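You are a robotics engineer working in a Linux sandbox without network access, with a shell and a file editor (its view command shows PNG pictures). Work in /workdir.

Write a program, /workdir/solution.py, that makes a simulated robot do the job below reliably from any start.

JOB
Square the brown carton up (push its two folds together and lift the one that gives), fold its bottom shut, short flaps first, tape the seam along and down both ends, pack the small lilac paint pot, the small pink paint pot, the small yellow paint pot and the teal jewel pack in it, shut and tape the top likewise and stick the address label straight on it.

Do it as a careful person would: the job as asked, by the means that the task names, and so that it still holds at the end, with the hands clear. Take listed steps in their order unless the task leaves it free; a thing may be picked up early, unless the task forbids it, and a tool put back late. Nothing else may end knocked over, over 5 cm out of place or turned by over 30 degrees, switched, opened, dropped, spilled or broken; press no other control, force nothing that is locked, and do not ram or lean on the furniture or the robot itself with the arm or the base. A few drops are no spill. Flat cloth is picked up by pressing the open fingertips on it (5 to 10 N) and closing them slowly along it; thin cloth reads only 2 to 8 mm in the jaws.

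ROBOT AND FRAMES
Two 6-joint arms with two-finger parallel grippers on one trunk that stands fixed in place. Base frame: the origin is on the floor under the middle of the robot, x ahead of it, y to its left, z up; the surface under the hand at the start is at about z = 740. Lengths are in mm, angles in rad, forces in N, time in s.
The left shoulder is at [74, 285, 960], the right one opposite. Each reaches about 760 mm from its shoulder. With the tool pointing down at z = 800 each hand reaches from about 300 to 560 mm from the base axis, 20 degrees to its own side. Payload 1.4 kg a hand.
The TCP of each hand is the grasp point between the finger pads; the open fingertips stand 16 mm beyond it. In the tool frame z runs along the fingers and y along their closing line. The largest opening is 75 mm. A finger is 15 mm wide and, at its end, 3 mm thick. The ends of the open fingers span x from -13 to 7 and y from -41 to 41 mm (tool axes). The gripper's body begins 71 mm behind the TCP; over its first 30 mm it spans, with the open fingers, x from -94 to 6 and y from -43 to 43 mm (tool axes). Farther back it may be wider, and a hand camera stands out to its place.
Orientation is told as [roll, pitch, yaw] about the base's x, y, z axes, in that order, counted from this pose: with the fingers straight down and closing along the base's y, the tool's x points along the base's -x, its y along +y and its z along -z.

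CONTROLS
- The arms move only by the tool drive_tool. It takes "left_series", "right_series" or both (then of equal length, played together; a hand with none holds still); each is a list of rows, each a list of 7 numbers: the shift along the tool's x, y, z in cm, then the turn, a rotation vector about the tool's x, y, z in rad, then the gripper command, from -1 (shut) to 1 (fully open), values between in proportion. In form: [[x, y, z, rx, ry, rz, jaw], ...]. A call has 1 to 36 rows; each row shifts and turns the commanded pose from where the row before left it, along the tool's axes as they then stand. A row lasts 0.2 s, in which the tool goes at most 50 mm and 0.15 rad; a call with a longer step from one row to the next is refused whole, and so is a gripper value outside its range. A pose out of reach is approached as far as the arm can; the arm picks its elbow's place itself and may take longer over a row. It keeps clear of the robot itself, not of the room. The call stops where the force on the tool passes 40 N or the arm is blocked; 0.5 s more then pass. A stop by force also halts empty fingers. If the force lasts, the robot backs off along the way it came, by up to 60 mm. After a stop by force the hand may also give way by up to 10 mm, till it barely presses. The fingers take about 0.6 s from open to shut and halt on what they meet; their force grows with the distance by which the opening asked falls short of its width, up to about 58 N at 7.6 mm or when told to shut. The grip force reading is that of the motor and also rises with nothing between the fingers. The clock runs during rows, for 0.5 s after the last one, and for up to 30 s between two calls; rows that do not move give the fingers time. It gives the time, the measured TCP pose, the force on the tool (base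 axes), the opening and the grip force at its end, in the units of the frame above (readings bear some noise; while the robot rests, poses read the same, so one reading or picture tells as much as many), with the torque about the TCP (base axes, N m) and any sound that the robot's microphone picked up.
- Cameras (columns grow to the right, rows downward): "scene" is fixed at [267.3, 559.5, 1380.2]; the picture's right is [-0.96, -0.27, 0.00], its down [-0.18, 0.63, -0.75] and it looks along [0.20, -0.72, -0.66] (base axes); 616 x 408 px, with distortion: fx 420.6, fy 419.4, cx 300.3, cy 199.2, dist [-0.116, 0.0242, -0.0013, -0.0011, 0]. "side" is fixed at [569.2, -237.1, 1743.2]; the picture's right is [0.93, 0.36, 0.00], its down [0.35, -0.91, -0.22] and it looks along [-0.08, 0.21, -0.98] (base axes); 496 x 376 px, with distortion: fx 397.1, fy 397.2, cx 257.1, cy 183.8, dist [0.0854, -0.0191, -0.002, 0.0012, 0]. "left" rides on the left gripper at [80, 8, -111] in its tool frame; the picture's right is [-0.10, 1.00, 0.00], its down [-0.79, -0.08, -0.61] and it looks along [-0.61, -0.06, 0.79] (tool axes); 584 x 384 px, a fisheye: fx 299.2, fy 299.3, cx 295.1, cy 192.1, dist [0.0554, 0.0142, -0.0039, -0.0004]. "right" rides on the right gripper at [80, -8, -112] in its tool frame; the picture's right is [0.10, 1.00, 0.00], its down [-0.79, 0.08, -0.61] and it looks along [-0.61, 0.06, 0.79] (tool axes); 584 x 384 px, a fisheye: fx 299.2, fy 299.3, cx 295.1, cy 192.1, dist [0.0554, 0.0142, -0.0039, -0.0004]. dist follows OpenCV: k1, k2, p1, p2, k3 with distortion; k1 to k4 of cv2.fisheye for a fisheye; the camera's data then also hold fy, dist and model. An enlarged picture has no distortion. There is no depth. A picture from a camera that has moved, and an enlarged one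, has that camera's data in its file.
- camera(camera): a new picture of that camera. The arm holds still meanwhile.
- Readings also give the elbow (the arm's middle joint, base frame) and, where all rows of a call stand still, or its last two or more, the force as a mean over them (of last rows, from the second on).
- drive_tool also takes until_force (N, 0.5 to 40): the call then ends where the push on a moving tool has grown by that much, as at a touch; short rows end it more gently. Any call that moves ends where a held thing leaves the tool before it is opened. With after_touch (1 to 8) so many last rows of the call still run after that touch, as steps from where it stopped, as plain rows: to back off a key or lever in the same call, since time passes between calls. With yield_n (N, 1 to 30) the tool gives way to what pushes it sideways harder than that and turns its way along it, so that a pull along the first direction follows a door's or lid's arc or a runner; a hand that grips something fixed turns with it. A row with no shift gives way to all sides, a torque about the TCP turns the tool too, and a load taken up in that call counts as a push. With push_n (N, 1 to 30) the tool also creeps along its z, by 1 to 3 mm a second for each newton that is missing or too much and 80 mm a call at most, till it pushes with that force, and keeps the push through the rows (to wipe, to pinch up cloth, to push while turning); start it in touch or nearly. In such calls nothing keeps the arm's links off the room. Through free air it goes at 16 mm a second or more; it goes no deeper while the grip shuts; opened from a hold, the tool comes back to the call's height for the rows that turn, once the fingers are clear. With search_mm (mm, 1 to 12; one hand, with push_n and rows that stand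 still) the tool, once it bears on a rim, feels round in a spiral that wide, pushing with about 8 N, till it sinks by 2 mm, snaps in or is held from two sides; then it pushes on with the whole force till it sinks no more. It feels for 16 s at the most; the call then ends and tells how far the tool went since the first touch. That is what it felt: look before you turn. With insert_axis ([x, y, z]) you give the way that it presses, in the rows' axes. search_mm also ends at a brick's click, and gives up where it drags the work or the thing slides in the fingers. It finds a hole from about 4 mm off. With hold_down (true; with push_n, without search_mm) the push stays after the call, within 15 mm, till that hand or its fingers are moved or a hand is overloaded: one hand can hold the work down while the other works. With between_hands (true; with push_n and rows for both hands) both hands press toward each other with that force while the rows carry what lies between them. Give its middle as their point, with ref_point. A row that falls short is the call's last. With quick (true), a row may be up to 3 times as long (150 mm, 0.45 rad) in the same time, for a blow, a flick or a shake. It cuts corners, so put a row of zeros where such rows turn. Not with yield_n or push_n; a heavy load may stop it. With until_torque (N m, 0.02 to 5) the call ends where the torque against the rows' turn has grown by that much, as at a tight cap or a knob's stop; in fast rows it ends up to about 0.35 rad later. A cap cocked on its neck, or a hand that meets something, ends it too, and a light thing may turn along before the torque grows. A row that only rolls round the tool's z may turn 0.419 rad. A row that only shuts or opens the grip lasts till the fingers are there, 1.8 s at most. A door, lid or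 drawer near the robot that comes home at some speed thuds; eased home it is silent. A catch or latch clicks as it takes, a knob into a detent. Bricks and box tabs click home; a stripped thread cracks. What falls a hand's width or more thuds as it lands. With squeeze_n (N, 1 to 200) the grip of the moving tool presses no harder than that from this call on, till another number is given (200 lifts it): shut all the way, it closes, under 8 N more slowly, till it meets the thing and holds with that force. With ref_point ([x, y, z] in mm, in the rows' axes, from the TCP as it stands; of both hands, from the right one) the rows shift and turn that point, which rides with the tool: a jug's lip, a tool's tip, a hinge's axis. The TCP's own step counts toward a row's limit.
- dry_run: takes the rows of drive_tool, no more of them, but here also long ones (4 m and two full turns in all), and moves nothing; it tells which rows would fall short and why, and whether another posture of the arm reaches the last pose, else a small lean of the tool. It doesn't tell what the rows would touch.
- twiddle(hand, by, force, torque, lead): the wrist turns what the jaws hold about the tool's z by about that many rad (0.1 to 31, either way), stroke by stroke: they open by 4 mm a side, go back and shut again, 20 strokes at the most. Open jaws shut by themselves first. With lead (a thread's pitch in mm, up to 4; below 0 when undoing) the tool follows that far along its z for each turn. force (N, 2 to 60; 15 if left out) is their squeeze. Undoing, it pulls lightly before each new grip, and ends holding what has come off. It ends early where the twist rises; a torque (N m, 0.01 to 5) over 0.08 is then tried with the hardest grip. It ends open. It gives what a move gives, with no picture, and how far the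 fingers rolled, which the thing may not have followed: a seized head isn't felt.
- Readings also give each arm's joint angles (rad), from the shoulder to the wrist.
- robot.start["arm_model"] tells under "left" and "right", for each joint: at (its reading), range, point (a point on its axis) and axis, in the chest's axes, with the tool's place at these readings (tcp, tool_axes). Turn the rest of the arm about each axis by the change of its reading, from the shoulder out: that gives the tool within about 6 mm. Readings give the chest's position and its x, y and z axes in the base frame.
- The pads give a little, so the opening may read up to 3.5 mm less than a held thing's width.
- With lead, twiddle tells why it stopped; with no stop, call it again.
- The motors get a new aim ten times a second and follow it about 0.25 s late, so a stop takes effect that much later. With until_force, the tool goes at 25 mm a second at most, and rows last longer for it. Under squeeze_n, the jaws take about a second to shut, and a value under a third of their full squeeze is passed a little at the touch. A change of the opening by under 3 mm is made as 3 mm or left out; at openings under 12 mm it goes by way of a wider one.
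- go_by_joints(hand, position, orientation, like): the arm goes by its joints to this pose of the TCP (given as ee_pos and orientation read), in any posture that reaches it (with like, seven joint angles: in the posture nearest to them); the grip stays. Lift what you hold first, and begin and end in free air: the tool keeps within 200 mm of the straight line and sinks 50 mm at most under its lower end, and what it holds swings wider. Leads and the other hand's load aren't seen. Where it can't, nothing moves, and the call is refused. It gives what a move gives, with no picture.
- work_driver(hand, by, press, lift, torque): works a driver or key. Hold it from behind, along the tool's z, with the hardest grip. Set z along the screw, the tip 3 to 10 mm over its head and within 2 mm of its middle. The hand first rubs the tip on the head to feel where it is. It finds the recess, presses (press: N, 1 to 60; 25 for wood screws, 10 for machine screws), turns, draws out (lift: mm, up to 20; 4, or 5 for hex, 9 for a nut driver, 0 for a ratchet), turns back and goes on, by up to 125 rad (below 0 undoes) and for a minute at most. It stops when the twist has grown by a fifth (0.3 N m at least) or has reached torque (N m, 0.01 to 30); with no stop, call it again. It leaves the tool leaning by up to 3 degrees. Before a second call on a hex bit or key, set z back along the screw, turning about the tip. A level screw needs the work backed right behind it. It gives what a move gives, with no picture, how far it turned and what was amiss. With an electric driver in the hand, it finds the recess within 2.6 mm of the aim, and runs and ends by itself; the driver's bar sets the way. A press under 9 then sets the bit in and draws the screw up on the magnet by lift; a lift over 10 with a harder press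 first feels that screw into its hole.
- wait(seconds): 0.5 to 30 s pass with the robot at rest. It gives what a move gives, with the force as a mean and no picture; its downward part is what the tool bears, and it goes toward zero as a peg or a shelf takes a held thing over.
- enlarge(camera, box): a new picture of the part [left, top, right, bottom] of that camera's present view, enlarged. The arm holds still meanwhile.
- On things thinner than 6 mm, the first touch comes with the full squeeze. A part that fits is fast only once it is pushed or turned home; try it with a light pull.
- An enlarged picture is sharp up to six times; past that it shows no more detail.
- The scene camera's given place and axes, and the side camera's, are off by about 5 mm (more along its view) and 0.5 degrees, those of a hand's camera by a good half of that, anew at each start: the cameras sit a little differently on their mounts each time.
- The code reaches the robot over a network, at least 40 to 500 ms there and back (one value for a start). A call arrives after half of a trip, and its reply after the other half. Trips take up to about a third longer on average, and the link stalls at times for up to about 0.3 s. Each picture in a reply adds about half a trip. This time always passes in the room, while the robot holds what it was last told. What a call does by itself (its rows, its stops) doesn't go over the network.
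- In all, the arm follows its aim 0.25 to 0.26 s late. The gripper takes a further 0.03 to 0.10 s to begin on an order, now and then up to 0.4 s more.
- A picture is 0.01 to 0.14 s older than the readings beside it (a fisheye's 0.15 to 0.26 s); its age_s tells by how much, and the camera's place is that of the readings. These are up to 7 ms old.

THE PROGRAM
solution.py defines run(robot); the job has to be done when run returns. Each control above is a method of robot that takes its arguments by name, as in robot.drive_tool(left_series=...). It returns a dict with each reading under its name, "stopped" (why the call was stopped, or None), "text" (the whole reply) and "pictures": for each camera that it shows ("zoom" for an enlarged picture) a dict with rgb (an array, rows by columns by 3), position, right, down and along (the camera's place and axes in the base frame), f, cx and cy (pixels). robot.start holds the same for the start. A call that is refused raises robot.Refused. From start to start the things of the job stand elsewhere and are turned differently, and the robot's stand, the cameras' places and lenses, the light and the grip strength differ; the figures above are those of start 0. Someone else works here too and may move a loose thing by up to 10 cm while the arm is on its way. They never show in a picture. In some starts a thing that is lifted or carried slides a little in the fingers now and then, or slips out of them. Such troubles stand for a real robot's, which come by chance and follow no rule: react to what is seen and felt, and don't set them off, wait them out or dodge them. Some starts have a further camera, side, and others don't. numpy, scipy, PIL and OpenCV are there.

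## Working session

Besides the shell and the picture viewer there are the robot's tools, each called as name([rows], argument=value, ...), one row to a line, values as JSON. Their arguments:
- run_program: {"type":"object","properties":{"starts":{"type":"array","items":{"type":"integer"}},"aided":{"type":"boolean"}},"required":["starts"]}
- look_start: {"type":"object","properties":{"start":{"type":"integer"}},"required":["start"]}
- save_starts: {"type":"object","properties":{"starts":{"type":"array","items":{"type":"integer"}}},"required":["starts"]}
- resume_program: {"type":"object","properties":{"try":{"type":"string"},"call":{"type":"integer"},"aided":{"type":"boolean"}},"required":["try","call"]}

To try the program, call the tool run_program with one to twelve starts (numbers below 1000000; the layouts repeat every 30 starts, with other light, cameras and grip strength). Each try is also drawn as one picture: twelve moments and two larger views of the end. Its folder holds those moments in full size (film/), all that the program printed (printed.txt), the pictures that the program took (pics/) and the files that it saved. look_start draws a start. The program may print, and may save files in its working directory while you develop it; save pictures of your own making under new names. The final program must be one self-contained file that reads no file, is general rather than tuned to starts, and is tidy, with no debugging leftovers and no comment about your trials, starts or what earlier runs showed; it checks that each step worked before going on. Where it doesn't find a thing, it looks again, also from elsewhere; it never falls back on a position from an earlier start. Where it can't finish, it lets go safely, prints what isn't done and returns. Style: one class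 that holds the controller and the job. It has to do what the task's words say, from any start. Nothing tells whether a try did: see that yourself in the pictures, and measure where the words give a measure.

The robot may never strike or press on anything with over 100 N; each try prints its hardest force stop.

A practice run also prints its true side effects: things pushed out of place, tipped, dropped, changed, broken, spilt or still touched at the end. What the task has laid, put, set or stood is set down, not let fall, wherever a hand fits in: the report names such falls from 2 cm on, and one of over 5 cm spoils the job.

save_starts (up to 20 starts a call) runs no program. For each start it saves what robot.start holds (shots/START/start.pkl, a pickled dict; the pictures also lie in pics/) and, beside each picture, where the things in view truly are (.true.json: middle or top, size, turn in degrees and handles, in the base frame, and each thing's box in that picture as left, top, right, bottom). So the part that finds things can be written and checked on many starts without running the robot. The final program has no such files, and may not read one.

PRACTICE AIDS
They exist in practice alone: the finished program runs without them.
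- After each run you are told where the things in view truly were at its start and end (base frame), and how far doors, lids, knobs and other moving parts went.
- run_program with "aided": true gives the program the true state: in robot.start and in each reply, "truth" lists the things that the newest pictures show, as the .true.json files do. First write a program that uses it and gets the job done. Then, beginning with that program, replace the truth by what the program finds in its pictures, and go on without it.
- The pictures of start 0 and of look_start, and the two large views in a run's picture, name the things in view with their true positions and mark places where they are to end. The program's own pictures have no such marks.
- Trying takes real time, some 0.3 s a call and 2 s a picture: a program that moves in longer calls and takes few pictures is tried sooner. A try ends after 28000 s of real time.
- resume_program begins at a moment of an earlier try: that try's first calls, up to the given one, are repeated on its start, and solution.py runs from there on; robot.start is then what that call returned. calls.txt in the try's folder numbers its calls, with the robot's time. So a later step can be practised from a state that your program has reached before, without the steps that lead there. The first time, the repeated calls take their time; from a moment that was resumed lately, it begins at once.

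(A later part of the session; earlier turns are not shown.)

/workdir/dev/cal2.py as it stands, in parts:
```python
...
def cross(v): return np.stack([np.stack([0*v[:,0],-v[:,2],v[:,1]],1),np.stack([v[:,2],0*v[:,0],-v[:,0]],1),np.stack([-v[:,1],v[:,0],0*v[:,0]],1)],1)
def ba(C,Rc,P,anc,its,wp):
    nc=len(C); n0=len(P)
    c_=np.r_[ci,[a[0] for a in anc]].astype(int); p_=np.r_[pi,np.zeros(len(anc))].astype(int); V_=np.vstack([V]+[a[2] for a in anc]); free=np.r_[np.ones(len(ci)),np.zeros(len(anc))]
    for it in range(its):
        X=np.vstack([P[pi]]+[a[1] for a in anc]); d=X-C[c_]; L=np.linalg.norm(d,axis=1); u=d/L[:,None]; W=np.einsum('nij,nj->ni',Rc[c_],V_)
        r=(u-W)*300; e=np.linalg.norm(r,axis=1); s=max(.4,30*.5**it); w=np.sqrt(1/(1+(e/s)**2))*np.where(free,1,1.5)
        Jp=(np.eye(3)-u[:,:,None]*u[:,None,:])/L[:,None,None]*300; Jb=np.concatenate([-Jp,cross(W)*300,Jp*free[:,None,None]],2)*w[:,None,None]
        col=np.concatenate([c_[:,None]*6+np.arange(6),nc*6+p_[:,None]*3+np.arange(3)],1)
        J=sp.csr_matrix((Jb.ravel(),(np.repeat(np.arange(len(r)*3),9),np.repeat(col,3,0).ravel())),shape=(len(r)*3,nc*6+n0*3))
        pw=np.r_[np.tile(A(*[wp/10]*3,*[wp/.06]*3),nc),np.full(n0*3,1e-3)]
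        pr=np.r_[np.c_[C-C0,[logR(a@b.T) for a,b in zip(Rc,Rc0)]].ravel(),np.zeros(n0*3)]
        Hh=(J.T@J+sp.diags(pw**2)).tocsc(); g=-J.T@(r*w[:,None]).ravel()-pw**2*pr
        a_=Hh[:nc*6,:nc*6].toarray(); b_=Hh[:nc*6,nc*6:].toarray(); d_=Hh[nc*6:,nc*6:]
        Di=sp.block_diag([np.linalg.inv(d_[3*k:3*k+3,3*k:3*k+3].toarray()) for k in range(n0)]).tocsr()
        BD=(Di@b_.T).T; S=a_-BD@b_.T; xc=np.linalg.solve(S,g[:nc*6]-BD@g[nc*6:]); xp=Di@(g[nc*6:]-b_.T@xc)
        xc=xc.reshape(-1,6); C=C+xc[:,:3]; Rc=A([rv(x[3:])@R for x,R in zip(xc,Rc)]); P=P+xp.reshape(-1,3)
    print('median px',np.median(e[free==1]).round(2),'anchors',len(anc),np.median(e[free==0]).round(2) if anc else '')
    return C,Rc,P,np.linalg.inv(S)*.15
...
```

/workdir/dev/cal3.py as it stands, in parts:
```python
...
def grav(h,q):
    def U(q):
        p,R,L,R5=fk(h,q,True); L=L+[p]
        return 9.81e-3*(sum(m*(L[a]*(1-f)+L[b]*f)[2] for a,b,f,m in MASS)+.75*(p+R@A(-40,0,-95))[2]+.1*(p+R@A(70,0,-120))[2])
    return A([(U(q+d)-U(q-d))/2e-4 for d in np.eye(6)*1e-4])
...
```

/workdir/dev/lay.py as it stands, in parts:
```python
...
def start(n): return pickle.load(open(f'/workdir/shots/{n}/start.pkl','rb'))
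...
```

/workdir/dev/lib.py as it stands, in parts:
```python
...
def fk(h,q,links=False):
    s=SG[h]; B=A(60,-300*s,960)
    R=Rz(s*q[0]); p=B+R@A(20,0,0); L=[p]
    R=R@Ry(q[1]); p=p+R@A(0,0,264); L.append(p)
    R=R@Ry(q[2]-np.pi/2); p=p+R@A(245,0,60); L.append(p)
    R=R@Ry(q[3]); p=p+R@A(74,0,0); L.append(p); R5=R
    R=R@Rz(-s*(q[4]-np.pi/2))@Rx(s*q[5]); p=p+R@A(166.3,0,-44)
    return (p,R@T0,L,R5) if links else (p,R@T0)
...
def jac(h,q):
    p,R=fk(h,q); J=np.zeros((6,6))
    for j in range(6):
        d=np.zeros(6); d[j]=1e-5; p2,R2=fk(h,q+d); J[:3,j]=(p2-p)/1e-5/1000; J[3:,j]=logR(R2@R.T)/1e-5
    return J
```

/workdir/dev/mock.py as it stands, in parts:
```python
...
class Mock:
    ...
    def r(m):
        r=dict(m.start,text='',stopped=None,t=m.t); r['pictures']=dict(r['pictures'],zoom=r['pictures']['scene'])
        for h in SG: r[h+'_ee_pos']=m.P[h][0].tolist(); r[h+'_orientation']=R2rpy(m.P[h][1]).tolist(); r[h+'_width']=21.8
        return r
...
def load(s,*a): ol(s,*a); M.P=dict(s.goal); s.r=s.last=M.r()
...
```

```bash
mkdir -p /workdir/src; cd /workdir/src; cat > a_math.py <<'E'
"""Erects, tapes, packs and labels a slotted carton with two soft six-joint arms.

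Lengths are in mm, forces in N; angles are in rad unless they go through deg(), turn() or aim().
Poses are (position, rotation) pairs in the true base frame: the arms' joint offsets and flex are
measured with the hand cameras at the start and are taken out in the motion layer.
"""
import itertools
import math
from collections import namedtuple

import cv2
import numpy as np
from scipy import ndimage, optimize, sparse
from scipy.spatial.transform import Rotation

# ---------------------------------------------------------------- geometry

deg = math.radians


def vec(*v):
    return np.array(v if len(v) > 1 else v[0], float)


def norm(v):
    return np.linalg.norm(v, axis=-1)


def unit(v):
    return vec(v) / norm(vec(v))[..., None]


def rot(v):
    return Rotation.from_rotvec(vec(v)).as_matrix()


def rot_vector(R):
    return Rotation.from_matrix(R).as_rotvec()


def turn(axis, degrees):
    """Rotation about the x, y or z axis."""
    c, s = math.cos(deg(degrees)), math.sin(deg(degrees))
    return vec({'x': [[1, 0, 0], [0, c, -s], [0, s, c]], 'y': [[c, 0, s], [0, 1, 0], [-s, 0, c]],
                'z': [[c, -s, 0], [s, c, 0], [0, 0, 1]]}[axis])


def heading(degrees):
    return vec(math.cos(deg(degrees)), math.sin(deg(degrees)), 0)


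def bearing(v):
    return math.degrees(math.atan2(v[1], v[0]))


def wrap(degrees, period=360):
    return (degrees + period / 2) % period - period / 2


def skew(v):
    return np.cross(np.eye(3), v[..., None, :])


UP = vec(0, 0, 1)
FINGERS_DOWN = np.diag([-1., 1, -1])


def aim(azimuth, tilt, roll=0):
    """Tool axes with the fingers tilted from straight down toward the azimuth."""
    return turn('z', azimuth) @ turn('y', -tilt) @ FINGERS_DOWN @ turn('z', roll)


# ---------------------------------------------------------------- the arms

HANDS = ('left', 'right')
SIDE = {'left': 1, 'right': -1}
Q_MIN = vec(-2.583, -1.536, 0.035, -1.536, 0.035, -2.059)
Q_MAX = vec(3.019, 2.059, 3.054, 1.536, 3.107, 2.059)
GAIN = vec(80, 80, 80, 10, 10, 10)                      # servo stiffness, N m / rad
FRICTION = vec(.007, .016, .018, .015, .012, .009)      # rad by which a joint trails its aim
FLEX = np.radians([.09, .09, .09, .58, .58, .58])       # rad / N m that the readings miss
LINK_TO_TOOL = vec([[0, 0, 1], [0, 1, 0], [-1, 0, 0]])
Chain = namedtuple('Chain', 'p R origins axes')
Way = namedtuple('Way', 'p R jaw force', defaults=(None, None, None, None))


def chain(hand, q):
    """Forward kinematics: the tool pose, and a point and the axis of each joint."""
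    s, d = -SIDE[hand], np.degrees(q)
    base = vec(60, -300 * s, 960)
    R1 = turn('z', s * d[0])
    shoulder = base + R1 @ vec(20, 0, 0)
    elbow = shoulder + R1 @ turn('y', d[1]) @ vec(0, 0, 264)
    wrist = elbow + R1 @ turn('y', d[1] + d[2] - 90) @ vec(245, 0, 60)
    R4 = R1 @ turn('y', d[1] + d[2] + d[3] - 90)
    swivel = wrist + R4 @ vec(74, 0, 0)
    R6 = R4 @ turn('z', s * (90 - d[4])) @ turn('x', s * d[5])
    return Chain(swivel + R6 @ vec(166.3, 0, -44), R6 @ LINK_TO_TOOL,
                 vec(base, shoulder, elbow, wrist, swivel, swivel),
                 vec(s * UP, R1[:, 1], R1[:, 1], R1[:, 1], -s * R4[:, 2], s * R6[:, 0]))


def inverse(hand, p, R):
    """Inverse kinematics: the joints and their margin to the limits (negative if out of reach)."""
    s = -SIDE[hand]
    w = p + R @ vec(-44, 0, -166.3) - vec(60, -300 * s, 960)
    yaw = math.atan2(w[1], w[0])
    M = turn('z', -math.degrees(yaw)) @ R @ LINK_TO_TOOL.T
    pitch = math.atan2(-M[2, 0], M[0, 0])
    pitch += 2 * math.pi * (pitch < -math.pi / 2)
    x, z = math.hypot(w[0], w[1]) - 20 - 74 * math.cos(pitch), w[2] + 74 * math.sin(pitch)
    span, upper, fore = math.hypot(x, z), 264, math.hypot(245, 60)
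    lean = math.atan2(x, z) - math.acos(min(1, (upper ** 2 + span ** 2 - fore ** 2) / (2 * upper * span)))
    droop = math.atan2(upper * math.cos(lean) - z, x - upper * math.sin(lean)) + math.atan2(60, 245)
    q = vec(s * yaw, lean, droop - lean + math.pi / 2, pitch - droop,
            math.pi / 2 - s * math.asin(max(-1, min(1, M[1, 0]))), s * math.atan2(-M[1, 2], M[1, 1]))
    return q, min((q - Q_MIN).min(), (Q_MAX - q).min(), (upper + fore - span) / 100)


def joint_torque(c, point, force, joints=6):
    """Torques (N m) with which the first joints exert a force at a point."""
    return (c.axes * np.cross(point - c.origins, force)).sum(1) / 1000 * (np.arange(6) < joints)


def own_weight(c):
    o = c.origins
    masses = (((o[1] + o[2]) / 2, 14.4, 2), ((o[2] + o[3]) / 2, 9.6, 3), (o[4], 8.5, 4),
              (c.p + c.R @ vec(-27, 0, -98), 8.3, 6))
    return sum(joint_torque(c, point, weight * UP, joints) for point, weight, joints in masses)


# ---------------------------------------------------------------- pictures

TABLE = 740.0


class_free_view = None
View = namedtuple('View', 'name rgb at R f centre dist fisheye')


def make_view(name, pic):
    return View(name, pic['rgb'], vec(pic['position']), np.c_[pic['right'], pic['down'], pic['along']],
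                vec(pic['f'], pic.get('fy', pic['f'])), vec(pic['cx'], pic['cy']),
                vec(pic.get('dist', np.zeros(5))), pic.get('model') == 'fisheye')


def distort(d, xy):
    x, y = xy[..., 0], xy[..., 1]
    r2 = np.minimum(x * x + y * y, 2)
    k = 1 + r2 * (d[0] + r2 * (d[1] + r2 * d[4]))
    return np.stack([x * k + 2 * d[2] * x * y + d[3] * (r2 + 2 * x * x),
                     y * k + d[2] * (r2 + 2 * y * y) + 2 * d[3] * x * y], -1)


def bulge(d, angle):
    a2 = np.minimum(angle * angle, 2.5)
    return 1 + a2 * (d[0] + a2 * (d[1] + a2 * (d[2] + a2 * d[3])))


def project(view, points):
    """Pixels of points (any leading shape)."""
    v = (vec(points) - view.at) @ view.R
    if view.fisheye:
        r = norm(v[..., :2]) + 1e-9
        angle = np.arctan2(r, v[..., 2])
        xy = v[..., :2] * (angle * bulge(view.dist, angle) / r)[..., None]
    else:
        xy = distort(view.dist, np.clip(v[..., :2] / np.maximum(v[..., 2:], 1), -3, 3))
    return view.centre + view.f * xy


def sight(view, pixels):
    """Unit rays of pixels in the camera's axes."""
    xy = (vec(pixels) - view.centre) / view.f
    if view.fisheye:
        angle = r = norm(xy) + 1e-9
        for _ in range(10):
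            angle = r / bulge(view.dist, angle)
        return np.concatenate([xy * (np.sin(angle) / r)[..., None], np.cos(angle)[..., None]], -1)
    plain = xy
    for _ in range(15):
        plain = plain + xy - distort(view.dist, plain)
    return unit(np.concatenate([plain, np.ones_like(plain[..., :1])], -1))


def grid(origin, across, down, width, height):
    """Points of a raster on a plane, as rows by columns by 3."""
    u, v = np.meshgrid(np.arange(int(width)), np.arange(int(height)))
    return origin + u[..., None] * across + v[..., None] * down


def lookup(image, pixels, mode=cv2.INTER_LINEAR):
    return cv2.remap(image, pixels.astype(np.float32), None, mode)


def disc(radius):
    return cv2.getStructuringElement(cv2.MORPH_ELLIPSE, (2 * radius + 1,) * 2)


E
sed -i '/^class_free_view = None$/d' a_math.py
cat > b_const.py <<'E'
# ---------------------------------------------------------------- hands and things

OPEN = 75.0
FINGERTIPS = vec([7, -38.5, 15.3], [7, 38.5, 15.3])     # as a hand camera sees the open ones
TIP_CORNERS = vec([(x, y, 16) for x in (-4, 7) for y in (-2.5, 2.5)])
PARK = {h: Way(vec(215, 385 * SIDE[h], 1020), aim(0, 12)) for h in HANDS}
SURVEY = {
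    'left': [[.43, .52, 1.35, .71, 2.29, -.28], [.65, -.37, 2.29, .6, 2.1, -1.39],
             [.18, .41, 2.66, -1.34, 1.64, -1.84], [-.17, -.12, 1.73, 1.08, 1.18, .99],
             [.74, -.3, 2.6, .19, 2.13, 1.3], [-.15, .57, 2.24, -.96, .66, 1.5],
             [-.41, -.43, 2.53, .67, .66, -.94], [-.28, .81, 1.29, .96, .31, -.84]],
    'right': [[-.17, .23, 2.06, .7, .53, .36], [.07, .01, 2.75, -.88, .53, 1.69],
              [.59, -.4, 2.08, .74, 1.48, 1.54], [0, 1, .95, 1.09, .37, .18],
              [-.43, -.14, 2.86, -.68, .49, -1.89], [.83, -.01, 2.78, -.66, 2.13, -1.55],
              [-.12, -.2, 1.81, 1.11, 1.12, -1.8], [.4, .47, 1.1, .95, 1.68, -.52]]}
# Spread of a camera's errors: mount shift and turn, then for a hand its joint offsets and flex.
HAND_SPREAD = vec([3] * 3 + [.005] * 3 + [.04] * 6 + [.3] * 2)
FIXED_SPREAD = vec([7] * 3 + [.009] * 3)


class Trouble(Exception):
    """A step cannot be done."""


E
cat > c_motion.py <<'E'
class Packer:
    """The controller and the job."""

    def __init__(self, robot):
        self.robot = robot
        self.reply = robot.start
        self.fixed = [name for name in robot.start['pictures'] if name not in HANDS]
        self.error = {name: np.zeros(14 if name in HANDS else 6) for name in (*HANDS, *self.fixed)}
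        self.mount, self.clear, self.command, self.goal, self.bias = {}, {}, {}, {}, {}
        self.load = dict.fromkeys(HANDS)
        for hand in HANDS:
            p, R = self.reading(hand)
            view = make_view(hand, robot.start['pictures'][hand])
            self.mount[hand] = (view.at - p) @ R, R.T @ view.R
            self.goal[hand] = Way(jaw=OPEN)
            self.adopt(hand)

    # ------------------------------------------------------------ motion

    def call(self, control, **arguments):
        reply = getattr(self.robot, control)(**arguments)
        if 'left_ee_pos' in reply:
            self.reply = reply
        return reply

    def reading(self, hand):
        angles = Rotation.from_euler('xyz', self.reply[hand + '_orientation'])
        return vec(self.reply[hand + '_ee_pos']), angles.as_matrix() @ FINGERS_DOWN

    def width(self, hand):
        return self.reply[hand + '_width']

    def joints(self, hand):
        """The joints as read, and the torques that they bear."""
        q = inverse(hand, *self.reading(hand))[0]
        beyond = inverse(hand, *self.command[hand])[0] - q
        return q, own_weight(chain(hand, q)) + GAIN * (beyond - np.clip(beyond, -FRICTION, FRICTION) * .7)

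    @staticmethod
    def deviation(error, torque):
        """True joint angles less those read."""
        return error[6:12] - FLEX * (1 + np.repeat(error[12:], 3)) * torque

    def pose(self, hand):
        q, torque = self.joints(hand)
        return chain(hand, q + self.deviation(self.error[hand], torque))[:2]

    def adopt(self, hand):
        """Take the place where a hand stands as its goal."""
        self.command[hand] = self.reading(hand)
        self.bias[hand] = np.zeros(6)
        self.goal[hand] = Way(*self.pose(hand), self.goal[hand].jaw, np.zeros(3))

    def order(self, hand, q, bias, force):
        """The pose to command so that the arm truly stands at q while it exerts the force."""
        c = chain(hand, q)
        torque = joint_torque(c, c.p + c.R[:, 2] * 10, force)
        if self.load[hand]:
            weight, centre = self.load[hand]
            torque = torque + joint_torque(c, c.p + c.R @ centre, weight * UP)
        q = q + bias + torque / GAIN - self.deviation(self.error[hand], own_weight(c) + torque)
        return chain(hand, np.clip(q, Q_MIN + .004, Q_MAX - .004))[:2]

    @staticmethod
    def between(hand, a, b, count, by_joints=False):
        """So many even steps from pose a to pose b."""
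        shares = np.arange(1, count + 1) / count
        if by_joints:
            qa, qb = inverse(hand, *a[:2])[0], inverse(hand, *b[:2])[0]
            return [chain(hand, qa + (qb - qa) * s)[:2] for s in shares[:-1]] + [tuple(b[:2])]
        w = rot_vector(a[1].T @ b[1])
        return [(a[0] + (b[0] - a[0]) * s, a[1] @ rot(w * s)) for s in shares]

    @staticmethod
    def stride(a, b, step, swing):
        return max(norm(b[0] - a[0]) / step, norm(rot_vector(a[1].T @ b[1])) / swing)

    def move(self, left=None, right=None, step=25, swing=.1, by_joints=False, hold=0, **options):
        """Lead the hands together through their waypoints; returns why they stopped, if they did."""
        routes = {h: w if isinstance(w, list) else [w] for h, w in zip(HANDS, (left, right)) if w is not None}
        paths = {h: [self.goal[h]] for h in routes}
        for i in range(max(map(len, routes.values()))):
            ends = {h: Way(*(old if new is None else new
                             for new, old in zip(Way(*route[min(i, len(route) - 1)]), paths[h][-1])))
                    for h, route in routes.items()}
            count = max(1, *(math.ceil(norm(ends[h].force - paths[h][-1].force) / 3) for h in routes))
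            while True:
                legs = {h: self.between(h, paths[h][-1], ends[h], count, by_joints) for h in routes}
                excess = max(self.stride(a, b, step, swing)
                             for h in routes for a, b in zip([paths[h][-1]] + legs[h], legs[h]))
                if excess <= 1.001:
                    break
                count = max(count + 1, int(count * excess))
            for h in routes:
                forces = np.linspace(paths[h][-1].force, ends[h].force, count + 1)[1:]
                paths[h] += [Way(*pose, ends[h].jaw, force) for pose, force in zip(legs[h], forces)]
        plans = {}
        for h, path in paths.items():
            path += [path[-1]] * hold
            solved = [inverse(h, way.p, way.R) for way in path]
            if min(margin for _, margin in solved[1:]) < min(solved[0][1], 0) - .06:
                raise Trouble(f'a pose is out of the {h} arm\'s reach')
            bias, plans[h] = self.bias[h], []
            for (before, _), (q, _), way in zip(solved, solved[1:], path[1:]):
                bias = np.clip(bias + 4 * (q - before), np.minimum(bias, -FRICTION), np.maximum(bias, FRICTION))
                plans[h].append((self.order(h, q, bias, way.force), way, bias))
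        return self.play(plans, **options)

    def play(self, plans, **options):
        """Send planned commands as rows, in as many calls as they take."""
        rows, states = {h: [] for h in plans}, {h: [] for h in plans}
        now = dict(self.command)
        for steps in zip(*plans.values()):
            count = 1 + int(max(self.stride(now[h], step[0], 49, .147) for h, step in zip(plans, steps)))
            for h, (command, way, bias) in zip(plans, steps):
                for pose in self.between(h, now[h], command, count):
                    p, R = now[h]
                    rows[h].append(np.r_[(pose[0] - p) @ R / 10, rot_vector(R.T @ pose[1]),
                                         np.clip(2 * way.jaw / OPEN - 1, -1, 1)].tolist())
                    states[h].append((pose, way, bias))
                    now[h] = pose
        for first in range(0, len(rows[h]), 36):
            reply = self.call('drive_tool', **{h + '_series': rows[h][first:first + 36] for h in plans}, **options)
            for h in plans:
                self.command[h], self.goal[h], self.bias[h] = states[h][first:first + 36][-1]
            if reply['stopped'] or 'commanded pose is now' in reply['text']:
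                for h in plans:
                    self.adopt(h)
                return reply['stopped'] or 'ended early'
        return None

    def settle(self, *hands, tolerance=1.5, tries=2):
        """Work off what friction leaves between free hands and their goals."""
        for _ in range(tries):
            plans = {}
            for h in hands:
                way, pose = self.goal[h], self.pose(h)
                if self.stride(pose, way, tolerance, .012) > 1:
                    q, bias = inverse(h, way.p, way.R)[0], self.bias[h]
                    lack = q - inverse(h, *pose)[0]
                    bias = bias + np.clip(3 * lack, np.minimum(-FRICTION - bias, lack), np.maximum(FRICTION - bias, lack))
                    bias = np.clip(bias, -4 * FRICTION, 4 * FRICTION)
                    plans[h] = [(self.order(h, q, bias, way.force), way, bias)] * 2
            if not plans:
                return
            self.play(plans)

    def swing_to(self, left=None, right=None, hold=0):
        return self.move(left, right, step=45, swing=.14, by_joints=True, hold=hold)

    def grip(self, hand, jaw, **options):
        return self.move(**{hand: Way(jaw=jaw)}, hold=4, **options)

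    def begin(self):
        """Make the commanded poses known, then clear the table's view."""
        for h in HANDS:
            self.call('go_by_joints', hand=h, position=self.reply[h + '_ee_pos'],
                      orientation=self.reply[h + '_orientation'])
        self.swing_to(**PARK)

E
cat > d_calib.py <<'E'
    # ------------------------------------------------------------ calibration

    def snap(self, name):
        """A picture with its camera's place as told, and the joints at that moment."""
        view = make_view(name, self.call('camera', camera=name)['pictures'][name])
        return view, self.joints(name) if name in HANDS else None

    def place(self, shot, error=None):
        """A shot's view with the camera where it truly is."""
        view, joints = shot
        error = self.error[view.name] if error is None else error
        if joints is None:
            return view._replace(at=view.at + error[:3], R=rot(error[3:6]) @ view.R)
        p, R = chain(view.name, joints[0] + self.deviation(error, joints[1]))[:2]
        offset, axes = self.mount[view.name]
        return view._replace(at=p + R @ (offset + error[:3]), R=R @ rot(error[3:6]) @ axes)

    def look(self, name):
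        return self.place(self.snap(name))

    def survey(self):
        """Pictures of the table from the fixed cameras and from many postures of both arms."""
        shots = [self.snap(name) for name in self.fixed]
        for postures in zip(*SURVEY.values()):
            self.swing_to(*(Way(*chain(h, vec(q))[:2], OPEN) for h, q in zip(HANDS, postures)), hold=5)
            shots += [self.snap(h) for h in HANDS]
        return shots

    def find_fingers(self, hand, shots):
        """Note which pixels the open fingers leave clear; returns the rays to their tips."""
        views = [view for view, _ in shots if view.name == hand]
        grey = np.sort([cv2.cvtColor(view.rgb, cv2.COLOR_RGB2GRAY) for view in views], 0)[-2].astype(np.float32)
        own = views[0]._replace(at=self.mount[hand][0], R=self.mount[hand][1])
        rays = []
        for tip in FINGERTIPS:
            points = grid(tip + vec(0, -12, 16), vec(0, .25, 0), vec(0, 0, -.25), 97, 140)
            patch = lookup(grey, project(own, points), cv2.INTER_CUBIC)
            dark, light = np.percentile(patch[-20:], 10), np.median(patch[:60])
            blobs = ndimage.label(patch < (dark + light) / 2)[0]
            finger = blobs == np.bincount(blobs[-1], blobs[-1] > 0).argmax()
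            top = np.argmax(finger.sum(1) >= 4)
            column = np.nonzero(finger[top:top + 8])[1].mean()
            rays.append(sight(own, project(own, points[top, round(column)])))
        blobs = ndimage.label(grey < np.median(grey) * .6)[0]
        fingers = np.isin(blobs, [blobs[tuple(project(own, tip - 25 * UP)[::-1].astype(int))] for tip in FINGERTIPS])
        shadow = np.maximum.accumulate(fingers & (blobs > 0), 0)
        self.clear[hand] = cv2.erode((~shadow).astype(np.uint8), disc(4))
        return vec(rays)

    def features(self, view, plane):
        """Landmarks of a view as they lie on a plane: their points and descriptors."""
        origin, across, down, *_ = plane
        pixels = project(view, grid(*plane))
        grey = lookup(cv2.cvtColor(view.rgb, cv2.COLOR_RGB2GRAY), pixels, cv2.INTER_CUBIC)
        clear = self.clear.get(view.name, np.ones(view.rgb.shape[:2], np.uint8))
        sift = cv2.SIFT_create(contrastThreshold=.015)
        found = sift.detect(grey, cv2.erode(lookup(clear, pixels, cv2.INTER_NEAREST), disc(3)))
        found = list({k.pt: cv2.KeyPoint(*k.pt, k.size, 0, k.response, k.octave) for k in found if k.size < 14}.values())
        if len(found) < 8:
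            return np.zeros((0, 3)), None
        found, descriptors = sift.compute(grey, found)
        uv = vec([k.pt for k in found]) - .25
        return origin + uv[:, :1] * across + uv[:, 1:] * down, descriptors

    def tracks(self, views, plane):
        """Landmarks seen in several views: view index, landmark index and point of each sighting."""
        found = [self.features(view, plane) for view in views]
        first = np.cumsum([0] + [len(points) for points, _ in found])
        flat, links = unit(vec(plane[1:3])).T, [np.zeros((0, 2), int)]
        for (i, (a, da)), (j, (b, db)) in itertools.combinations(enumerate(found), 2):
            if da is None or db is None:
                continue
            pairs = np.array([(m.queryIdx, m.trainIdx) for m, other in cv2.BFMatcher().knnMatch(da, db, k=2)
                              if m.distance < .72 * other.distance and norm(a[m.queryIdx] - b[m.trainIdx]) < 200])
            if len(pairs) >= 8:
                fits = cv2.findHomography(a[pairs[:, 0]] @ flat, b[pairs[:, 1]] @ flat, cv2.RANSAC, 2.5)[1]
                if fits is not None and fits.sum() >= 8:
                    links.append(pairs[fits.ravel() > 0] + first[[i, j]])
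        links = np.vstack(links)
        graph = sparse.coo_matrix((np.ones(len(links)), links.T), (first[-1],) * 2)
        mark = sparse.csgraph.connected_components(graph, directed=False)[1]
        seen_by = np.repeat(np.arange(len(views)), np.diff(first))
        _, pair, repeats = np.unique(mark * len(views) + seen_by, return_inverse=True, return_counts=True)
        good = repeats[pair] == 1
        good &= np.bincount(mark, good)[mark] >= 3
        return seen_by[good], mark[good], np.vstack([points for points, _ in found])[good]

    def adjust(self, shots, tips, planes):
        """Bundle adjustment of the cameras' and joints' errors; returns the landmarks."""
        views = [self.place(shot) for shot in shots]
        parts = [self.tracks(views, plane) for plane in planes]
        seen_by, points = (np.concatenate([part[k] for part in parts]) for k in (0, 2))
        mark = np.unique(np.concatenate([part[1] * len(parts) + k for k, part in enumerate(parts)]), return_inverse=True)[1]
        if len(mark) < 200:
            raise Trouble('the cameras see too little to calibrate the arms')
        rays = np.einsum('nij,ni->nj', vec([v.R for v in views])[seen_by], unit(points - vec([v.at for v in views])[seen_by]))
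        gather = sparse.csr_matrix((np.ones(len(mark)), (mark, np.arange(len(mark)))))
        marks = gather @ points / np.bincount(mark)[:, None]
        spread = np.concatenate([HAND_SPREAD if name in HANDS else FIXED_SPREAD for name in self.error])
        ends = np.cumsum([len(e) for e in self.error.values()])
        span = {name: slice(end - len(e), end) for (name, e), end in zip(self.error.items(), ends)}
        x = np.concatenate(list(self.error.values()))

        def tip_misses(x):
            return np.ravel([unit(FINGERTIPS - self.mount[h][0] - x[span[h]][:3])
                             - tips[h] @ (rot(x[span[h]][3:6]) @ self.mount[h][1]).T for h in HANDS]) / .002

        for round_ in range(14):
            views, slopes = [], np.zeros((len(shots), 6, len(x)))
            for shot, slope in zip(shots, slopes):
                part = span[shot[0].name]
                views.append(self.place(shot, x[part]))
                for k, nudge in enumerate(np.diag(spread[part]) * 1e-3, part.start):
                    other = self.place(shot, x[part] + nudge)
                    slope[:, k] = np.r_[other.at - views[-1].at, rot_vector(other.R @ views[-1].R.T)] * 1e3
            offsets = marks[mark] - vec([v.at for v in views])[seen_by]
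            toward, seen = unit(offsets), np.einsum('nij,nj->ni', vec([v.R for v in views])[seen_by], rays)
            miss = toward - seen
            weight = 150 / np.sqrt(1 + (norm(miss) / max(.002, .1 * .5 ** round_)) ** 2)[:, None, None]
            by_mark = (np.eye(3) - toward[:, :, None] * toward[:, None]) / norm(offsets)[:, None, None] * weight
            by_error = np.concatenate([-by_mark, skew(seen) * weight], 2) @ slopes[seen_by]
            rows = np.concatenate([by_error, miss[:, :, None] * weight], 2)
            own = (gather @ (by_mark.transpose(0, 2, 1) @ by_mark).reshape(len(mark), -1)).reshape(-1, 3, 3)
            mixed = (gather @ (by_mark.transpose(0, 2, 1) @ rows).reshape(len(mark), -1)).reshape(len(marks), 3, -1)
            solved = np.linalg.solve(own + 1e-5 * np.eye(3), mixed)
            at_tips = np.c_[vec([tip_misses(x + d) - tip_misses(x) for d in np.diag(spread) * 1e-3]).T * 1e3, tip_misses(x)]
            rows = np.vstack([rows.reshape(-1, len(x) + 1), at_tips, np.c_[np.eye(len(x)), x / spread]])
            system = rows.T @ rows - np.einsum('nia,nib->ab', mixed, solved)
            change = -np.linalg.solve(system[:-1, :-1], system[:-1, -1])
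            x = x + change * spread
            marks = marks - solved @ np.r_[change, 1]
        self.error = {name: x[part] for name, part in span.items()}
        return marks[gather @ (norm(miss) < .004) >= 3]

    def calibrate(self, shots):
        """Find the errors of the joints and cameras, and the face of the instruction card."""
        tips = {h: self.find_fingers(h, shots) for h in HANDS}
        top = vec(880, 620, TABLE + 8), vec(0, -1.4, 0), vec(-1.4, 0, 0), 800, 480
        middle, facing, size = vec(770, 190, 870), turn('z', 18) @ vec(-.81, 0, .59), vec(1150, 620)
        for _ in range(2):
            across = unit(np.cross(UP, facing)) * 1.3
            down = np.cross(across, facing)
            card = middle - (across * size[0] + down * size[1]) / 2.6, across, down, *size / 1.3
            marks = self.adjust(shots, tips, [top, card])
            high = marks[(marks[:, 2] > TABLE + 40) & (marks[:, 2] < TABLE + 280)]
            if len(high) < 30:
                break
            trios = high[np.random.default_rng(0).integers(len(high), size=(300, 3))]
            normals = unit(np.cross(trios[:, 1] - trios[:, 0], trios[:, 2] - trios[:, 0]) + 1e-6)
            near = abs(normals @ high.T - (normals * trios[:, 0]).sum(1)[:, None]) < 4
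            face = high[near[near.sum(1).argmax()]]
            middle, size = np.percentile(face, (2, 98), 0).mean(0), vec(520, 420)
            facing = np.linalg.svd(face - face.mean(0), full_matrices=False)[2][2]
            facing = facing * np.sign(facing[2])
        self.card = middle, bearing(-facing)
        for h in HANDS:
            self.goal[h] = Way(*self.pose(h), *self.goal[h][2:])

E
cat > ../dev/tail.py <<'E'


# ================================================================ DEV ONLY
import pickle, re, sys, os, time, traceback
np.set_printoptions(precision=1, suppress=True, linewidth=170)
LOG = open('log.txt', 'a')
def log(*a): print(*a, file=LOG, flush=True)
class Dev(Packer):
    n = 0; T = {}; verbose = False
    def call(s, control, **k):
        r = super().call(control, **k); s.n += 1
        s.T = dict(s.T, **{t['name']: t for t in r.get('truth', [])}); s.fresh = {t['name']: t for t in r.get('truth', [])}
        if 'left_ee_pos' in r:
            notes = [l for l in r['text'].split('\n') if l.strip() and not re.match(r'(t:|left_|right_|chest|left joints|right joints|pictures|hardest|stops so)', l)]
            if notes or r['stopped']: log(f'#{s.n} note:', repr(r['stopped']), *notes)
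        return r
    def move(s, left=None, right=None, **k):
        st = super().move(left, right, **k)
        if s.verbose: s.report(*[h for h, w in zip(HANDS, (left, right)) if w is not None])
        return st
    def report(s, *hands):
        for h in hands:
            p, R = s.pose(h); log(f'#{s.n}', h[0], 'at', p, 'err', p - s.goal[h].p, 'rot', np.degrees(rot_vector(R @ s.goal[h].R.T)), 'F', vec(s.reply.get(h + '_mean force', s.reply[h + '_ft_force'])), 'w', s.width(h))
    def save(s, name=''):
        d = {k: v for k, v in s.__dict__.items() if k not in ('robot', 'reply')}
        pickle.dump(pack(d), open(f'st_{s.n}.pkl', 'wb')); log('== saved', name, 'at call', s.n, 't', s.reply['t']); print('saved', name, s.n)
    def restore(s, run, n): s.__dict__.update(unpack(pickle.load(open(f'/workdir/runs/{run}/st_{n}.pkl', 'rb'))))
    def bl(s, *a):
        T = getattr(s, 'fresh', {}); o = ''
        for n, t in sorted(T.items(), key=lambda x: x[0].split()[::-1]):
            if 'now' in t and abs(t['now']) > 1.5 and not (n.endswith('wall') and abs(t['now'] - 90) < 3): o += ' ' + ''.join(w[0] for w in n.split()[2:]).rstrip('f') + '=%d' % t['now']
        t = T.get('brown carton inside'); c = T.get('brown carton')
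        log(f'#{s.n}', *a, 'T:', o, t and (t['top'], t['yaw']), c and c.get('tilt'))
def pack(x):
    if isinstance(x, tuple) and hasattr(x, '_fields'): return ('__nt__', type(x).__name__, [pack(v) for v in x])
    if isinstance(x, dict): return {k: pack(v) for k, v in x.items()}
    if isinstance(x, (list, tuple)): return type(x)(pack(v) for v in x)
    return x
def unpack(x):
    if isinstance(x, tuple) and len(x) == 3 and isinstance(x[0], str) and x[0] == '__nt__': return globals()[x[1]](*[unpack(v) for v in x[2]])
    if isinstance(x, dict): return {k: unpack(v) for k, v in x.items()}
    if isinstance(x, (list, tuple)): return type(x)(unpack(v) for v in x)
    return x
def keep(name, x): pickle.dump(pack(x), open(name + '.pkl', 'wb'))
def fetch(f): return unpack(pickle.load(open(f, 'rb')))
E
cat > ../build.sh <<'E'
#!/bin/bash
# build.sh [experiment.py] : solution.py = src/* (+ dev tail + experiment); dev/S.py = importable copy
cd /workdir
cat src/[a-y]_*.py dev/tail.py > dev/S.py
if [ -n "$1" ]; then cat dev/S.py "$1" > solution.py; else cat src/[a-z]_*.py > solution.py; fi
python3 -m py_compile solution.py
E
chmod +x ../build.sh; mkdir -p ../x; cat > ../x/cal.py <<'E'
def run(robot):
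    s=Dev(robot); s.begin(); shots=s.survey(); s.swing_to(**PARK)
    keep('shots',(shots,s.mount,s.T,s.fixed)); s.save('surveyed')
E
cd ..; ./build.sh x/cal.py; cd v; cat > ../dev/t.py <<'E'
from S import *
import lib,cal3
rng=np.random.default_rng(0)
for h in HANDS:
  for _ in range(3):
    q=rng.uniform(Q_MIN*.3+Q_MAX*.1+.2,Q_MAX*.6); q[1]=.3; q[2]=1.6; c=chain(h,q); p,R=lib.fk(h,q); J=lib.jac(h,q); f=rng.normal(size=3)
    print(abs(p-c.p).max()<1e-6,abs(R-c.R).max()<1e-9,abs(inverse(h,p,R)[0]-q).max()<1e-9,abs(J[:3].T@f-joint_torque(c,c.p,f)).max()<1e-4,own_weight(c),cal3.grav(h,q))
v=rng.normal(size=3); w=rng.normal(size=3); print(skew(v)@w,np.cross(v,w),[inverse(h,*PARK[h][:2])[1] for h in HANDS])
E
python3 ../dev/t.py
```

```text
True True True True [ 0.  -9.8 -7.2 -1.7 -0.   0.1] [ 0.  -9.7 -7.  -1.6 -0.   0.1]
True True True True [ 0.  -8.6 -6.  -0.6 -0.5  0.1] [ 0.  -8.6 -5.9 -0.5 -0.5  0.1]
True True True True [ 0.  -9.7 -7.1 -1.6 -0.1  0.1] [ 0.  -9.6 -6.9 -1.5 -0.1  0.1]
True True True True [ 0.  -9.  -6.4 -0.9 -0.2  0.1] [ 0.  -8.9 -6.3 -0.8 -0.2  0.1]
True True True True [ 0.  -9.4 -6.8 -1.4 -0.1  0.1] [ 0.  -9.3 -6.7 -1.3 -0.1  0.1]
True True True True [ 0.  -9.8 -7.1 -1.7 -0.   0.1] [ 0.  -9.6 -7.  -1.6 -0.   0.1]
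[ 0.2 -0.6  1.3] [ 0.2 -0.6  1.3] [np.float64(0.15901006128783957), np.float64(0.15901006128783957)]
```

run_program(starts=[24,6,15,1], aided=true)

```text
start 24: the program ran to its end; ended at 45 s after 30 calls; force stops 0; side effects: none; picture: runs/040_start24/film.png
truly, at the start (base frame, mm): brown carton middle [411.0, 33.0, 742.0], turned -72.0 degrees; small lilac paint pot middle [312.0, -321.0, 759.0], turned 157.0 degrees; brown carton inside top [368.0, 19.0, 818.0], turned -72.0 degrees; small pink paint pot middle [469.0, -315.0, 759.0], turned -79.0 degrees; small yellow paint pot middle [297.0, -185.0, 759.0], turned -104.0 degrees; teal jewel pack middle [377.0, -411.0, 753.0], turned 26.0 degrees; address label middle [601.0, -312.0, 815.0], turned -96.0 degrees; brown carton left bottom flap middle [319.0, 39.0, 748.0], turned to 0.0 degrees (shut 90.0, open 0.0); brown carton front bottom flap middle [326.0, 5.0, 742.0], turned to 0.0 degrees (shut 90.0, open 0.0); brown carton left wall middle [400.0, 66.0, 748.0], turned to 2.0 degrees (shut 90.0, open 0.0); brown carton back bottom flap middle [374.0, -138.0, 751.0], turned to 0.0 degrees (shut 90.0, open 0.0); brown carton right bottom flap middle [388.0, -170.0, 744.0], turned to -0.0 degrees (shut 90.0, open 0.0); brown carton back wall middle [458.0, -110.0, 751.0], turned to 178.0 degrees (shut 90.0, open 0.0); brown carton left top flap middle [480.0, 93.0, 748.0], turned to 0.0 degrees (shut 90.0, open 0.0); brown carton front top flap middle [495.0, 61.0, 742.0], turned to 0.0 degrees (shut 90.0, open 0.0); label feeder middle [627.0, -314.0, 777.0], turned -96.0 degrees
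truly, at the end (base frame, mm): brown carton middle [411.0, 33.0, 742.0], turned -72.0 degrees; small lilac paint pot middle [312.0, -321.0, 759.0], turned 157.0 degrees; brown carton inside top [368.0, 19.0, 818.0], turned -72.0 degrees; small pink paint pot middle [469.0, -315.0, 759.0], turned -79.0 degrees; small yellow paint pot middle [297.0, -185.0, 759.0], turned -104.0 degrees; teal jewel pack middle [377.0, -411.0, 753.0], turned 26.0 degrees; address label middle [601.0, -312.0, 815.0], turned -96.0 degrees; brown carton right bottom flap middle [388.0, -170.0, 744.0], turned to -0.0 degrees (shut 90.0, open 0.0); red tape gun middle [492.0, 321.0, 769.0], turned 6.0 degrees; brown carton back bottom flap middle [374.0, -138.0, 751.0], turned to 0.0 degrees (shut 90.0, open 0.0); brown carton left bottom flap middle [319.0, 39.0, 748.0], turned to 0.0 degrees (shut 90.0, open 0.0)
truly, parts that move: brown carton left bottom flap turns from 90 (shut) to 0 (open) degrees: 0 at the start, 0 to 0 on the way, 0 at the end; brown carton front bottom flap turns from 90 (shut) to 0 (open) degrees: 0 at the start, 0 to 0 on the way, 0 at the end; brown carton left wall turns from 90 (shut) to 0 (open) degrees: 2 at the start, 2 to 2 on the way, 2 at the end; brown carton back bottom flap turns from 90 (shut) to 0 (open) degrees: 0 at the start, 0 to 0 on the way, 0 at the end; brown carton right bottom flap turns from 90 (shut) to 0 (open) degrees: -0 at the start, -0 to -0 on the way, -0 at the end; brown carton back wall turns from 90 (shut) to 0 (open) degrees: 178 at the start, 178 to 178 on the way, 178 at the end; brown carton left top flap turns from 90 (shut) to 0 (open) degrees: 0 at the start, 0 to 0 on the way, 0 at the end; brown carton front top flap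 turns from 90 (shut) to 0 (open) degrees: 0 at the start, 0 to 0 on the way, 0 at the end
saved surveyed 30

start 6: the program ran to its end; ended at 44 s after 30 calls; force stops 0; side effects: none; picture: runs/040_start6/film.png
truly, at the start (base frame, mm): brown carton middle [415.0, 189.0, 742.0], turned -31.0 degrees; small lilac paint pot middle [619.0, -125.0, 759.0], turned 147.0 degrees; brown carton inside top [392.0, 151.0, 818.0], turned -31.0 degrees; small pink paint pot middle [710.0, -63.0, 759.0], turned 49.0 degrees; small yellow paint pot middle [661.0, -215.0, 759.0], turned -105.0 degrees; teal jewel pack middle [533.0, -152.0, 753.0], turned 50.0 degrees; address label middle [735.0, 49.0, 815.0], turned -63.0 degrees; brown carton left bottom flap middle [341.0, 134.0, 748.0], turned to 0.0 degrees (shut 90.0, open 0.0); brown carton left wall middle [385.0, 207.0, 748.0], turned to 2.0 degrees (shut 90.0, open 0.0); brown carton front bottom flap middle [370.0, 113.0, 742.0], turned to 0.0 degrees (shut 90.0, open 0.0); brown carton left top flap middle [428.0, 280.0, 748.0], turned to 0.0 degrees (shut 90.0, open 0.0); brown carton front top flap middle [461.0, 265.0, 742.0], turned to 0.0 degrees (shut 90.0, open 0.0); red tape gun middle [274.0, 373.0, 769.0], turned 53.0 degrees; brown carton back bottom flap middle [498.0, 36.0, 751.0], turned to 0.0 degrees (shut 90.0, open 0.0); brown carton right bottom flap middle [531.0, 21.0, 744.0], turned to -0.0 degrees (shut 90.0, open 0.0); brown carton back wall middle [544.0, 112.0, 751.0], turned to 178.0 degrees (shut 90.0, open 0.0)
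truly, at the end (base frame, mm): brown carton middle [415.0, 189.0, 742.0], turned -31.0 degrees; small lilac paint pot middle [619.0, -125.0, 759.0], turned 147.0 degrees; brown carton inside top [392.0, 151.0, 818.0], turned -31.0 degrees; small pink paint pot middle [710.0, -63.0, 759.0], turned 49.0 degrees; small yellow paint pot middle [661.0, -215.0, 759.0], turned -105.0 degrees; teal jewel pack middle [533.0, -152.0, 753.0], turned 50.0 degrees; address label middle [735.0, 49.0, 815.0], turned -63.0 degrees; red tape gun middle [274.0, 373.0, 769.0], turned 53.0 degrees; folded teal t-shirt middle [189.0, 607.0, 771.0], turned -44.0 degrees; folded teal t-shirt middle [193.0, 617.0, 750.0], turned -46.0 degrees; brown carton left top flap middle [428.0, 280.0, 748.0], turned to 0.0 degrees (shut 90.0, open 0.0); brown carton left wall middle [385.0, 207.0, 748.0], turned to 2.0 degrees (shut 90.0, open 0.0); brown carton front top flap middle [461.0, 265.0, 742.0], turned to 0.0 degrees (shut 90.0, open 0.0); brown carton left bottom flap middle [341.0, 134.0, 748.0], turned to 0.0 degrees (shut 90.0, open 0.0); brown carton front bottom flap middle [370.0, 113.0, 742.0], turned to 0.0 degrees (shut 90.0, open 0.0)
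truly, parts that move: brown carton left bottom flap turns from 90 (shut) to 0 (open) degrees: 0 at the start, 0 to 0 on the way, 0 at the end; brown carton left wall turns from 90 (shut) to 0 (open) degrees: 2 at the start, 2 to 2 on the way, 2 at the end; brown carton front bottom flap turns from 90 (shut) to 0 (open) degrees: 0 at the start, 0 to 0 on the way, 0 at the end; brown carton left top flap turns from 90 (shut) to 0 (open) degrees: 0 at the start, 0 to 0 on the way, 0 at the end; brown carton front top flap turns from 90 (shut) to 0 (open) degrees: 0 at the start, 0 to 0 on the way, 0 at the end; brown carton back bottom flap turns from 90 (shut) to 0 (open) degrees: 0 at the start, 0 to 0 on the way, 0 at the end; brown carton right bottom flap turns from 90 (shut) to 0 (open) degrees: -0 at the start, -0 to -0 on the way, -0 at the end; brown carton back wall turns from 90 (shut) to 0 (open) degrees: 178 at the start, 178 to 178 on the way, 178 at the end
saved surveyed 30

start 15: the program ran to its end; ended at 41 s after 30 calls; force stops 1, the hardest at 53 N; side effects: none; picture: runs/040_start15/film.png
truly, at the start (base frame, mm): brown carton middle [283.0, 416.0, 742.0], turned -43.0 degrees; small lilac paint pot middle [522.0, 222.0, 759.0], turned 163.0 degrees; brown carton inside top [253.0, 384.0, 818.0], turned -43.0 degrees; small pink paint pot middle [722.0, 110.0, 759.0], turned 147.0 degrees; small yellow paint pot middle [487.0, 136.0, 759.0], turned -35.0 degrees; teal jewel pack middle [614.0, 128.0, 753.0], turned 94.0 degrees; address label middle [648.0, 282.0, 815.0], turned -30.0 degrees; brown carton left wall middle [258.0, 440.0, 748.0], turned to 2.0 degrees (shut 90.0, open 0.0); brown carton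 left top flap middle [315.0, 503.0, 748.0], turned to 0.0 degrees (shut 90.0, open 0.0); brown carton front top flap middle [343.0, 482.0, 742.0], turned to 0.0 degrees (shut 90.0, open 0.0); brown carton left bottom flap middle [200.0, 378.0, 748.0], turned to 0.0 degrees (shut 90.0, open 0.0); brown carton front bottom flap middle [223.0, 351.0, 742.0], turned to 0.0 degrees (shut 90.0, open 0.0); brown carton back wall middle [394.0, 315.0, 751.0], turned to 178.0 degrees (shut 90.0, open 0.0); brown carton back top flap middle [454.0, 381.0, 751.0], turned to 0.0 degrees (shut 90.0, open 0.0); brown carton back bottom flap middle [334.0, 250.0, 751.0], turned to 0.0 degrees (shut 90.0, open 0.0); brown carton right bottom flap middle [363.0, 229.0, 744.0], turned to -0.0 degrees (shut 90.0, open 0.0)
truly, at the end (base frame, mm): brown carton middle [283.0, 416.0, 742.0], turned -43.0 degrees; small lilac paint pot middle [522.0, 222.0, 759.0], turned 163.0 degrees; brown carton inside top [253.0, 384.0, 818.0], turned -43.0 degrees; small pink paint pot middle [722.0, 110.0, 759.0], turned 147.0 degrees; small yellow paint pot middle [487.0, 136.0, 759.0], turned -35.0 degrees; teal jewel pack middle [614.0, 128.0, 753.0], turned 94.0 degrees; address label middle [648.0, 282.0, 815.0], turned -30.0 degrees; brown carton back wall middle [394.0, 315.0, 751.0], turned to 178.0 degrees (shut 90.0, open 0.0); brown carton back top flap middle [454.0, 381.0, 751.0], turned to 0.0 degrees (shut 90.0, open 0.0); brown carton back bottom flap middle [334.0, 250.0, 751.0], turned to 0.0 degrees (shut 90.0, open 0.0); brown carton right bottom flap middle [363.0, 229.0, 744.0], turned to -0.0 degrees (shut 90.0, open 0.0); brown carton front top flap middle [343.0, 482.0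, 742.0], turned to 0.0 degrees (shut 90.0, open 0.0); brown carton left wall middle [258.0, 440.0, 748.0], turned to 2.0 degrees (shut 90.0, open 0.0); brown carton left top flap middle [315.0, 503.0, 748.0], turned to 0.0 degrees (shut 90.0, open 0.0); brown carton front bottom flap middle [223.0, 351.0, 742.0], turned to 0.0 degrees (shut 90.0, open 0.0); brown carton left bottom flap middle [200.0, 378.0, 748.0], turned to 0.0 degrees (shut 90.0, open 0.0)
truly, parts that move: brown carton left wall turns from 90 (shut) to 0 (open) degrees: 2 at the start, 2 to 2 on the way, 2 at the end; brown carton left top flap turns from 90 (shut) to 0 (open) degrees: 0 at the start, 0 to 0 on the way, 0 at the end; brown carton front top flap turns from 90 (shut) to 0 (open) degrees: 0 at the start, 0 to 0 on the way, 0 at the end; brown carton left bottom flap turns from 90 (shut) to 0 (open) degrees: 0 at the start, 0 to 0 on the way, 0 at the end; brown carton front bottom flap turns from 90 (shut) to 0 (open) degrees: 0 at the start, 0 to 0 on the way, 0 at the end; brown carton back wall turns from 90 (shut) to 0 (open) degrees: 178 at the start, 178 to 178 on the way, 178 at the end; brown carton back top flap turns from 90 (shut) to 0 (open) degrees: 0 at the start, 0 to 0 on the way, 0 at the end; brown carton back bottom flap turns from 90 (shut) to 0 (open) degrees: 0 at the start, 0 to 0 on the way, 0 at the end
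saved surveyed 30

start 1: the program ran to its end; ended at 51 s after 30 calls; force stops 0; side effects: none; picture: runs/040_start1/film.png
truly, at the start (base frame, mm): brown carton middle [515.0, 31.0, 742.0], turned -119.0 degrees; small lilac paint pot middle [593.0, -219.0, 759.0], turned 5.0 degrees; brown carton inside top [476.0, 52.0, 818.0], turned -119.0 degrees; small pink paint pot middle [360.0, -230.0, 759.0], turned -63.0 degrees; small yellow paint pot middle [394.0, -416.0, 759.0], turned 32.0 degrees; teal jewel pack middle [297.0, -333.0, 753.0], turned 39.0 degrees; address label middle [562.0, -359.0, 815.0], turned -59.0 degrees; brown carton back bottom flap middle [365.0, -58.0, 751.0], turned to 0.0 degrees (shut 90.0, open 0.0); brown carton right bottom flap middle [352.0, -91.0, 744.0], turned to -0.0 degrees (shut 90.0, open 0.0); brown carton front bottom flap middle [437.0, 73.0, 742.0], turned to 0.0 degrees (shut 90.0, open 0.0); brown carton back wall middle [443.0, -101.0, 751.0], turned to 178.0 degrees (shut 90.0, open 0.0); brown carton right wall middle [426.0, -132.0, 744.0], turned to 2.0 degrees (shut 90.0, open 0.0); brown carton left bottom flap middle [458.0, 102.0, 748.0], turned to 0.0 degrees (shut 90.0, open 0.0); brown carton left wall middle [532.0, 61.0, 748.0], turned to 2.0 degrees (shut 90.0, open 0.0); brown carton back top flap middle [521.0, -143.0, 751.0], turned to 0.0 degrees (shut 90.0, open 0.0); red tape gun middle [392.0, 268.0, 769.0], turned 14.0 degrees
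truly, at the end (base frame, mm): brown carton middle [515.0, 31.0, 742.0], turned -119.0 degrees; small lilac paint pot middle [593.0, -219.0, 759.0], turned 5.0 degrees; brown carton inside top [476.0, 52.0, 818.0], turned -119.0 degrees; small pink paint pot middle [360.0, -230.0, 759.0], turned -63.0 degrees; small yellow paint pot middle [394.0, -416.0, 759.0], turned 32.0 degrees; teal jewel pack middle [297.0, -333.0, 753.0], turned 39.0 degrees; address label middle [562.0, -359.0, 815.0], turned -59.0 degrees; red tape gun middle [392.0, 268.0, 769.0], turned 14.0 degrees; brown carton right bottom flap middle [352.0, -91.0, 744.0], turned to -0.0 degrees (shut 90.0, open 0.0); brown carton right wall middle [426.0, -132.0, 744.0], turned to 2.0 degrees (shut 90.0, open 0.0); folded teal t-shirt middle [563.0, 495.0, 771.0], turned -89.0 degrees; brown carton back bottom flap middle [365.0, -58.0, 751.0], turned to 0.0 degrees (shut 90.0, open 0.0); label feeder middle [584.0, -345.0, 777.0], turned -59.0 degrees; brown carton right top flap middle [501.0, -172.0, 744.0], turned to -0.0 degrees (shut 90.0, open 0.0); brown carton back wall middle [443.0, -101.0, 751.0], turned to 178.0 degrees (shut 90.0, open 0.0)
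truly, parts that move: brown carton back bottom flap turns from 90 (shut) to 0 (open) degrees: 0 at the start, 0 to 0 on the way, 0 at the end; brown carton right bottom flap turns from 90 (shut) to 0 (open) degrees: -0 at the start, -0 to -0 on the way, -0 at the end; brown carton front bottom flap turns from 90 (shut) to 0 (open) degrees: 0 at the start, 0 to 0 on the way, 0 at the end; brown carton back wall turns from 90 (shut) to 0 (open) degrees: 178 at the start, 178 to 178 on the way, 178 at the end; brown carton right wall turns from 90 (shut) to 0 (open) degrees: 2 at the start, 2 to 2 on the way, 2 at the end; brown carton left bottom flap turns from 90 (shut) to 0 (open) degrees: 0 at the start, 0 to 0 on the way, 0 at the end; brown carton left wall turns from 90 (shut) to 0 (open) degrees: 2 at the start, 2 to 2 on the way, 2 at the end; brown carton back top flap turns from 90 (shut) to 0 (open) degrees: 0 at the start, 0 to 0 on the way, 0 at the end
saved surveyed 30
```

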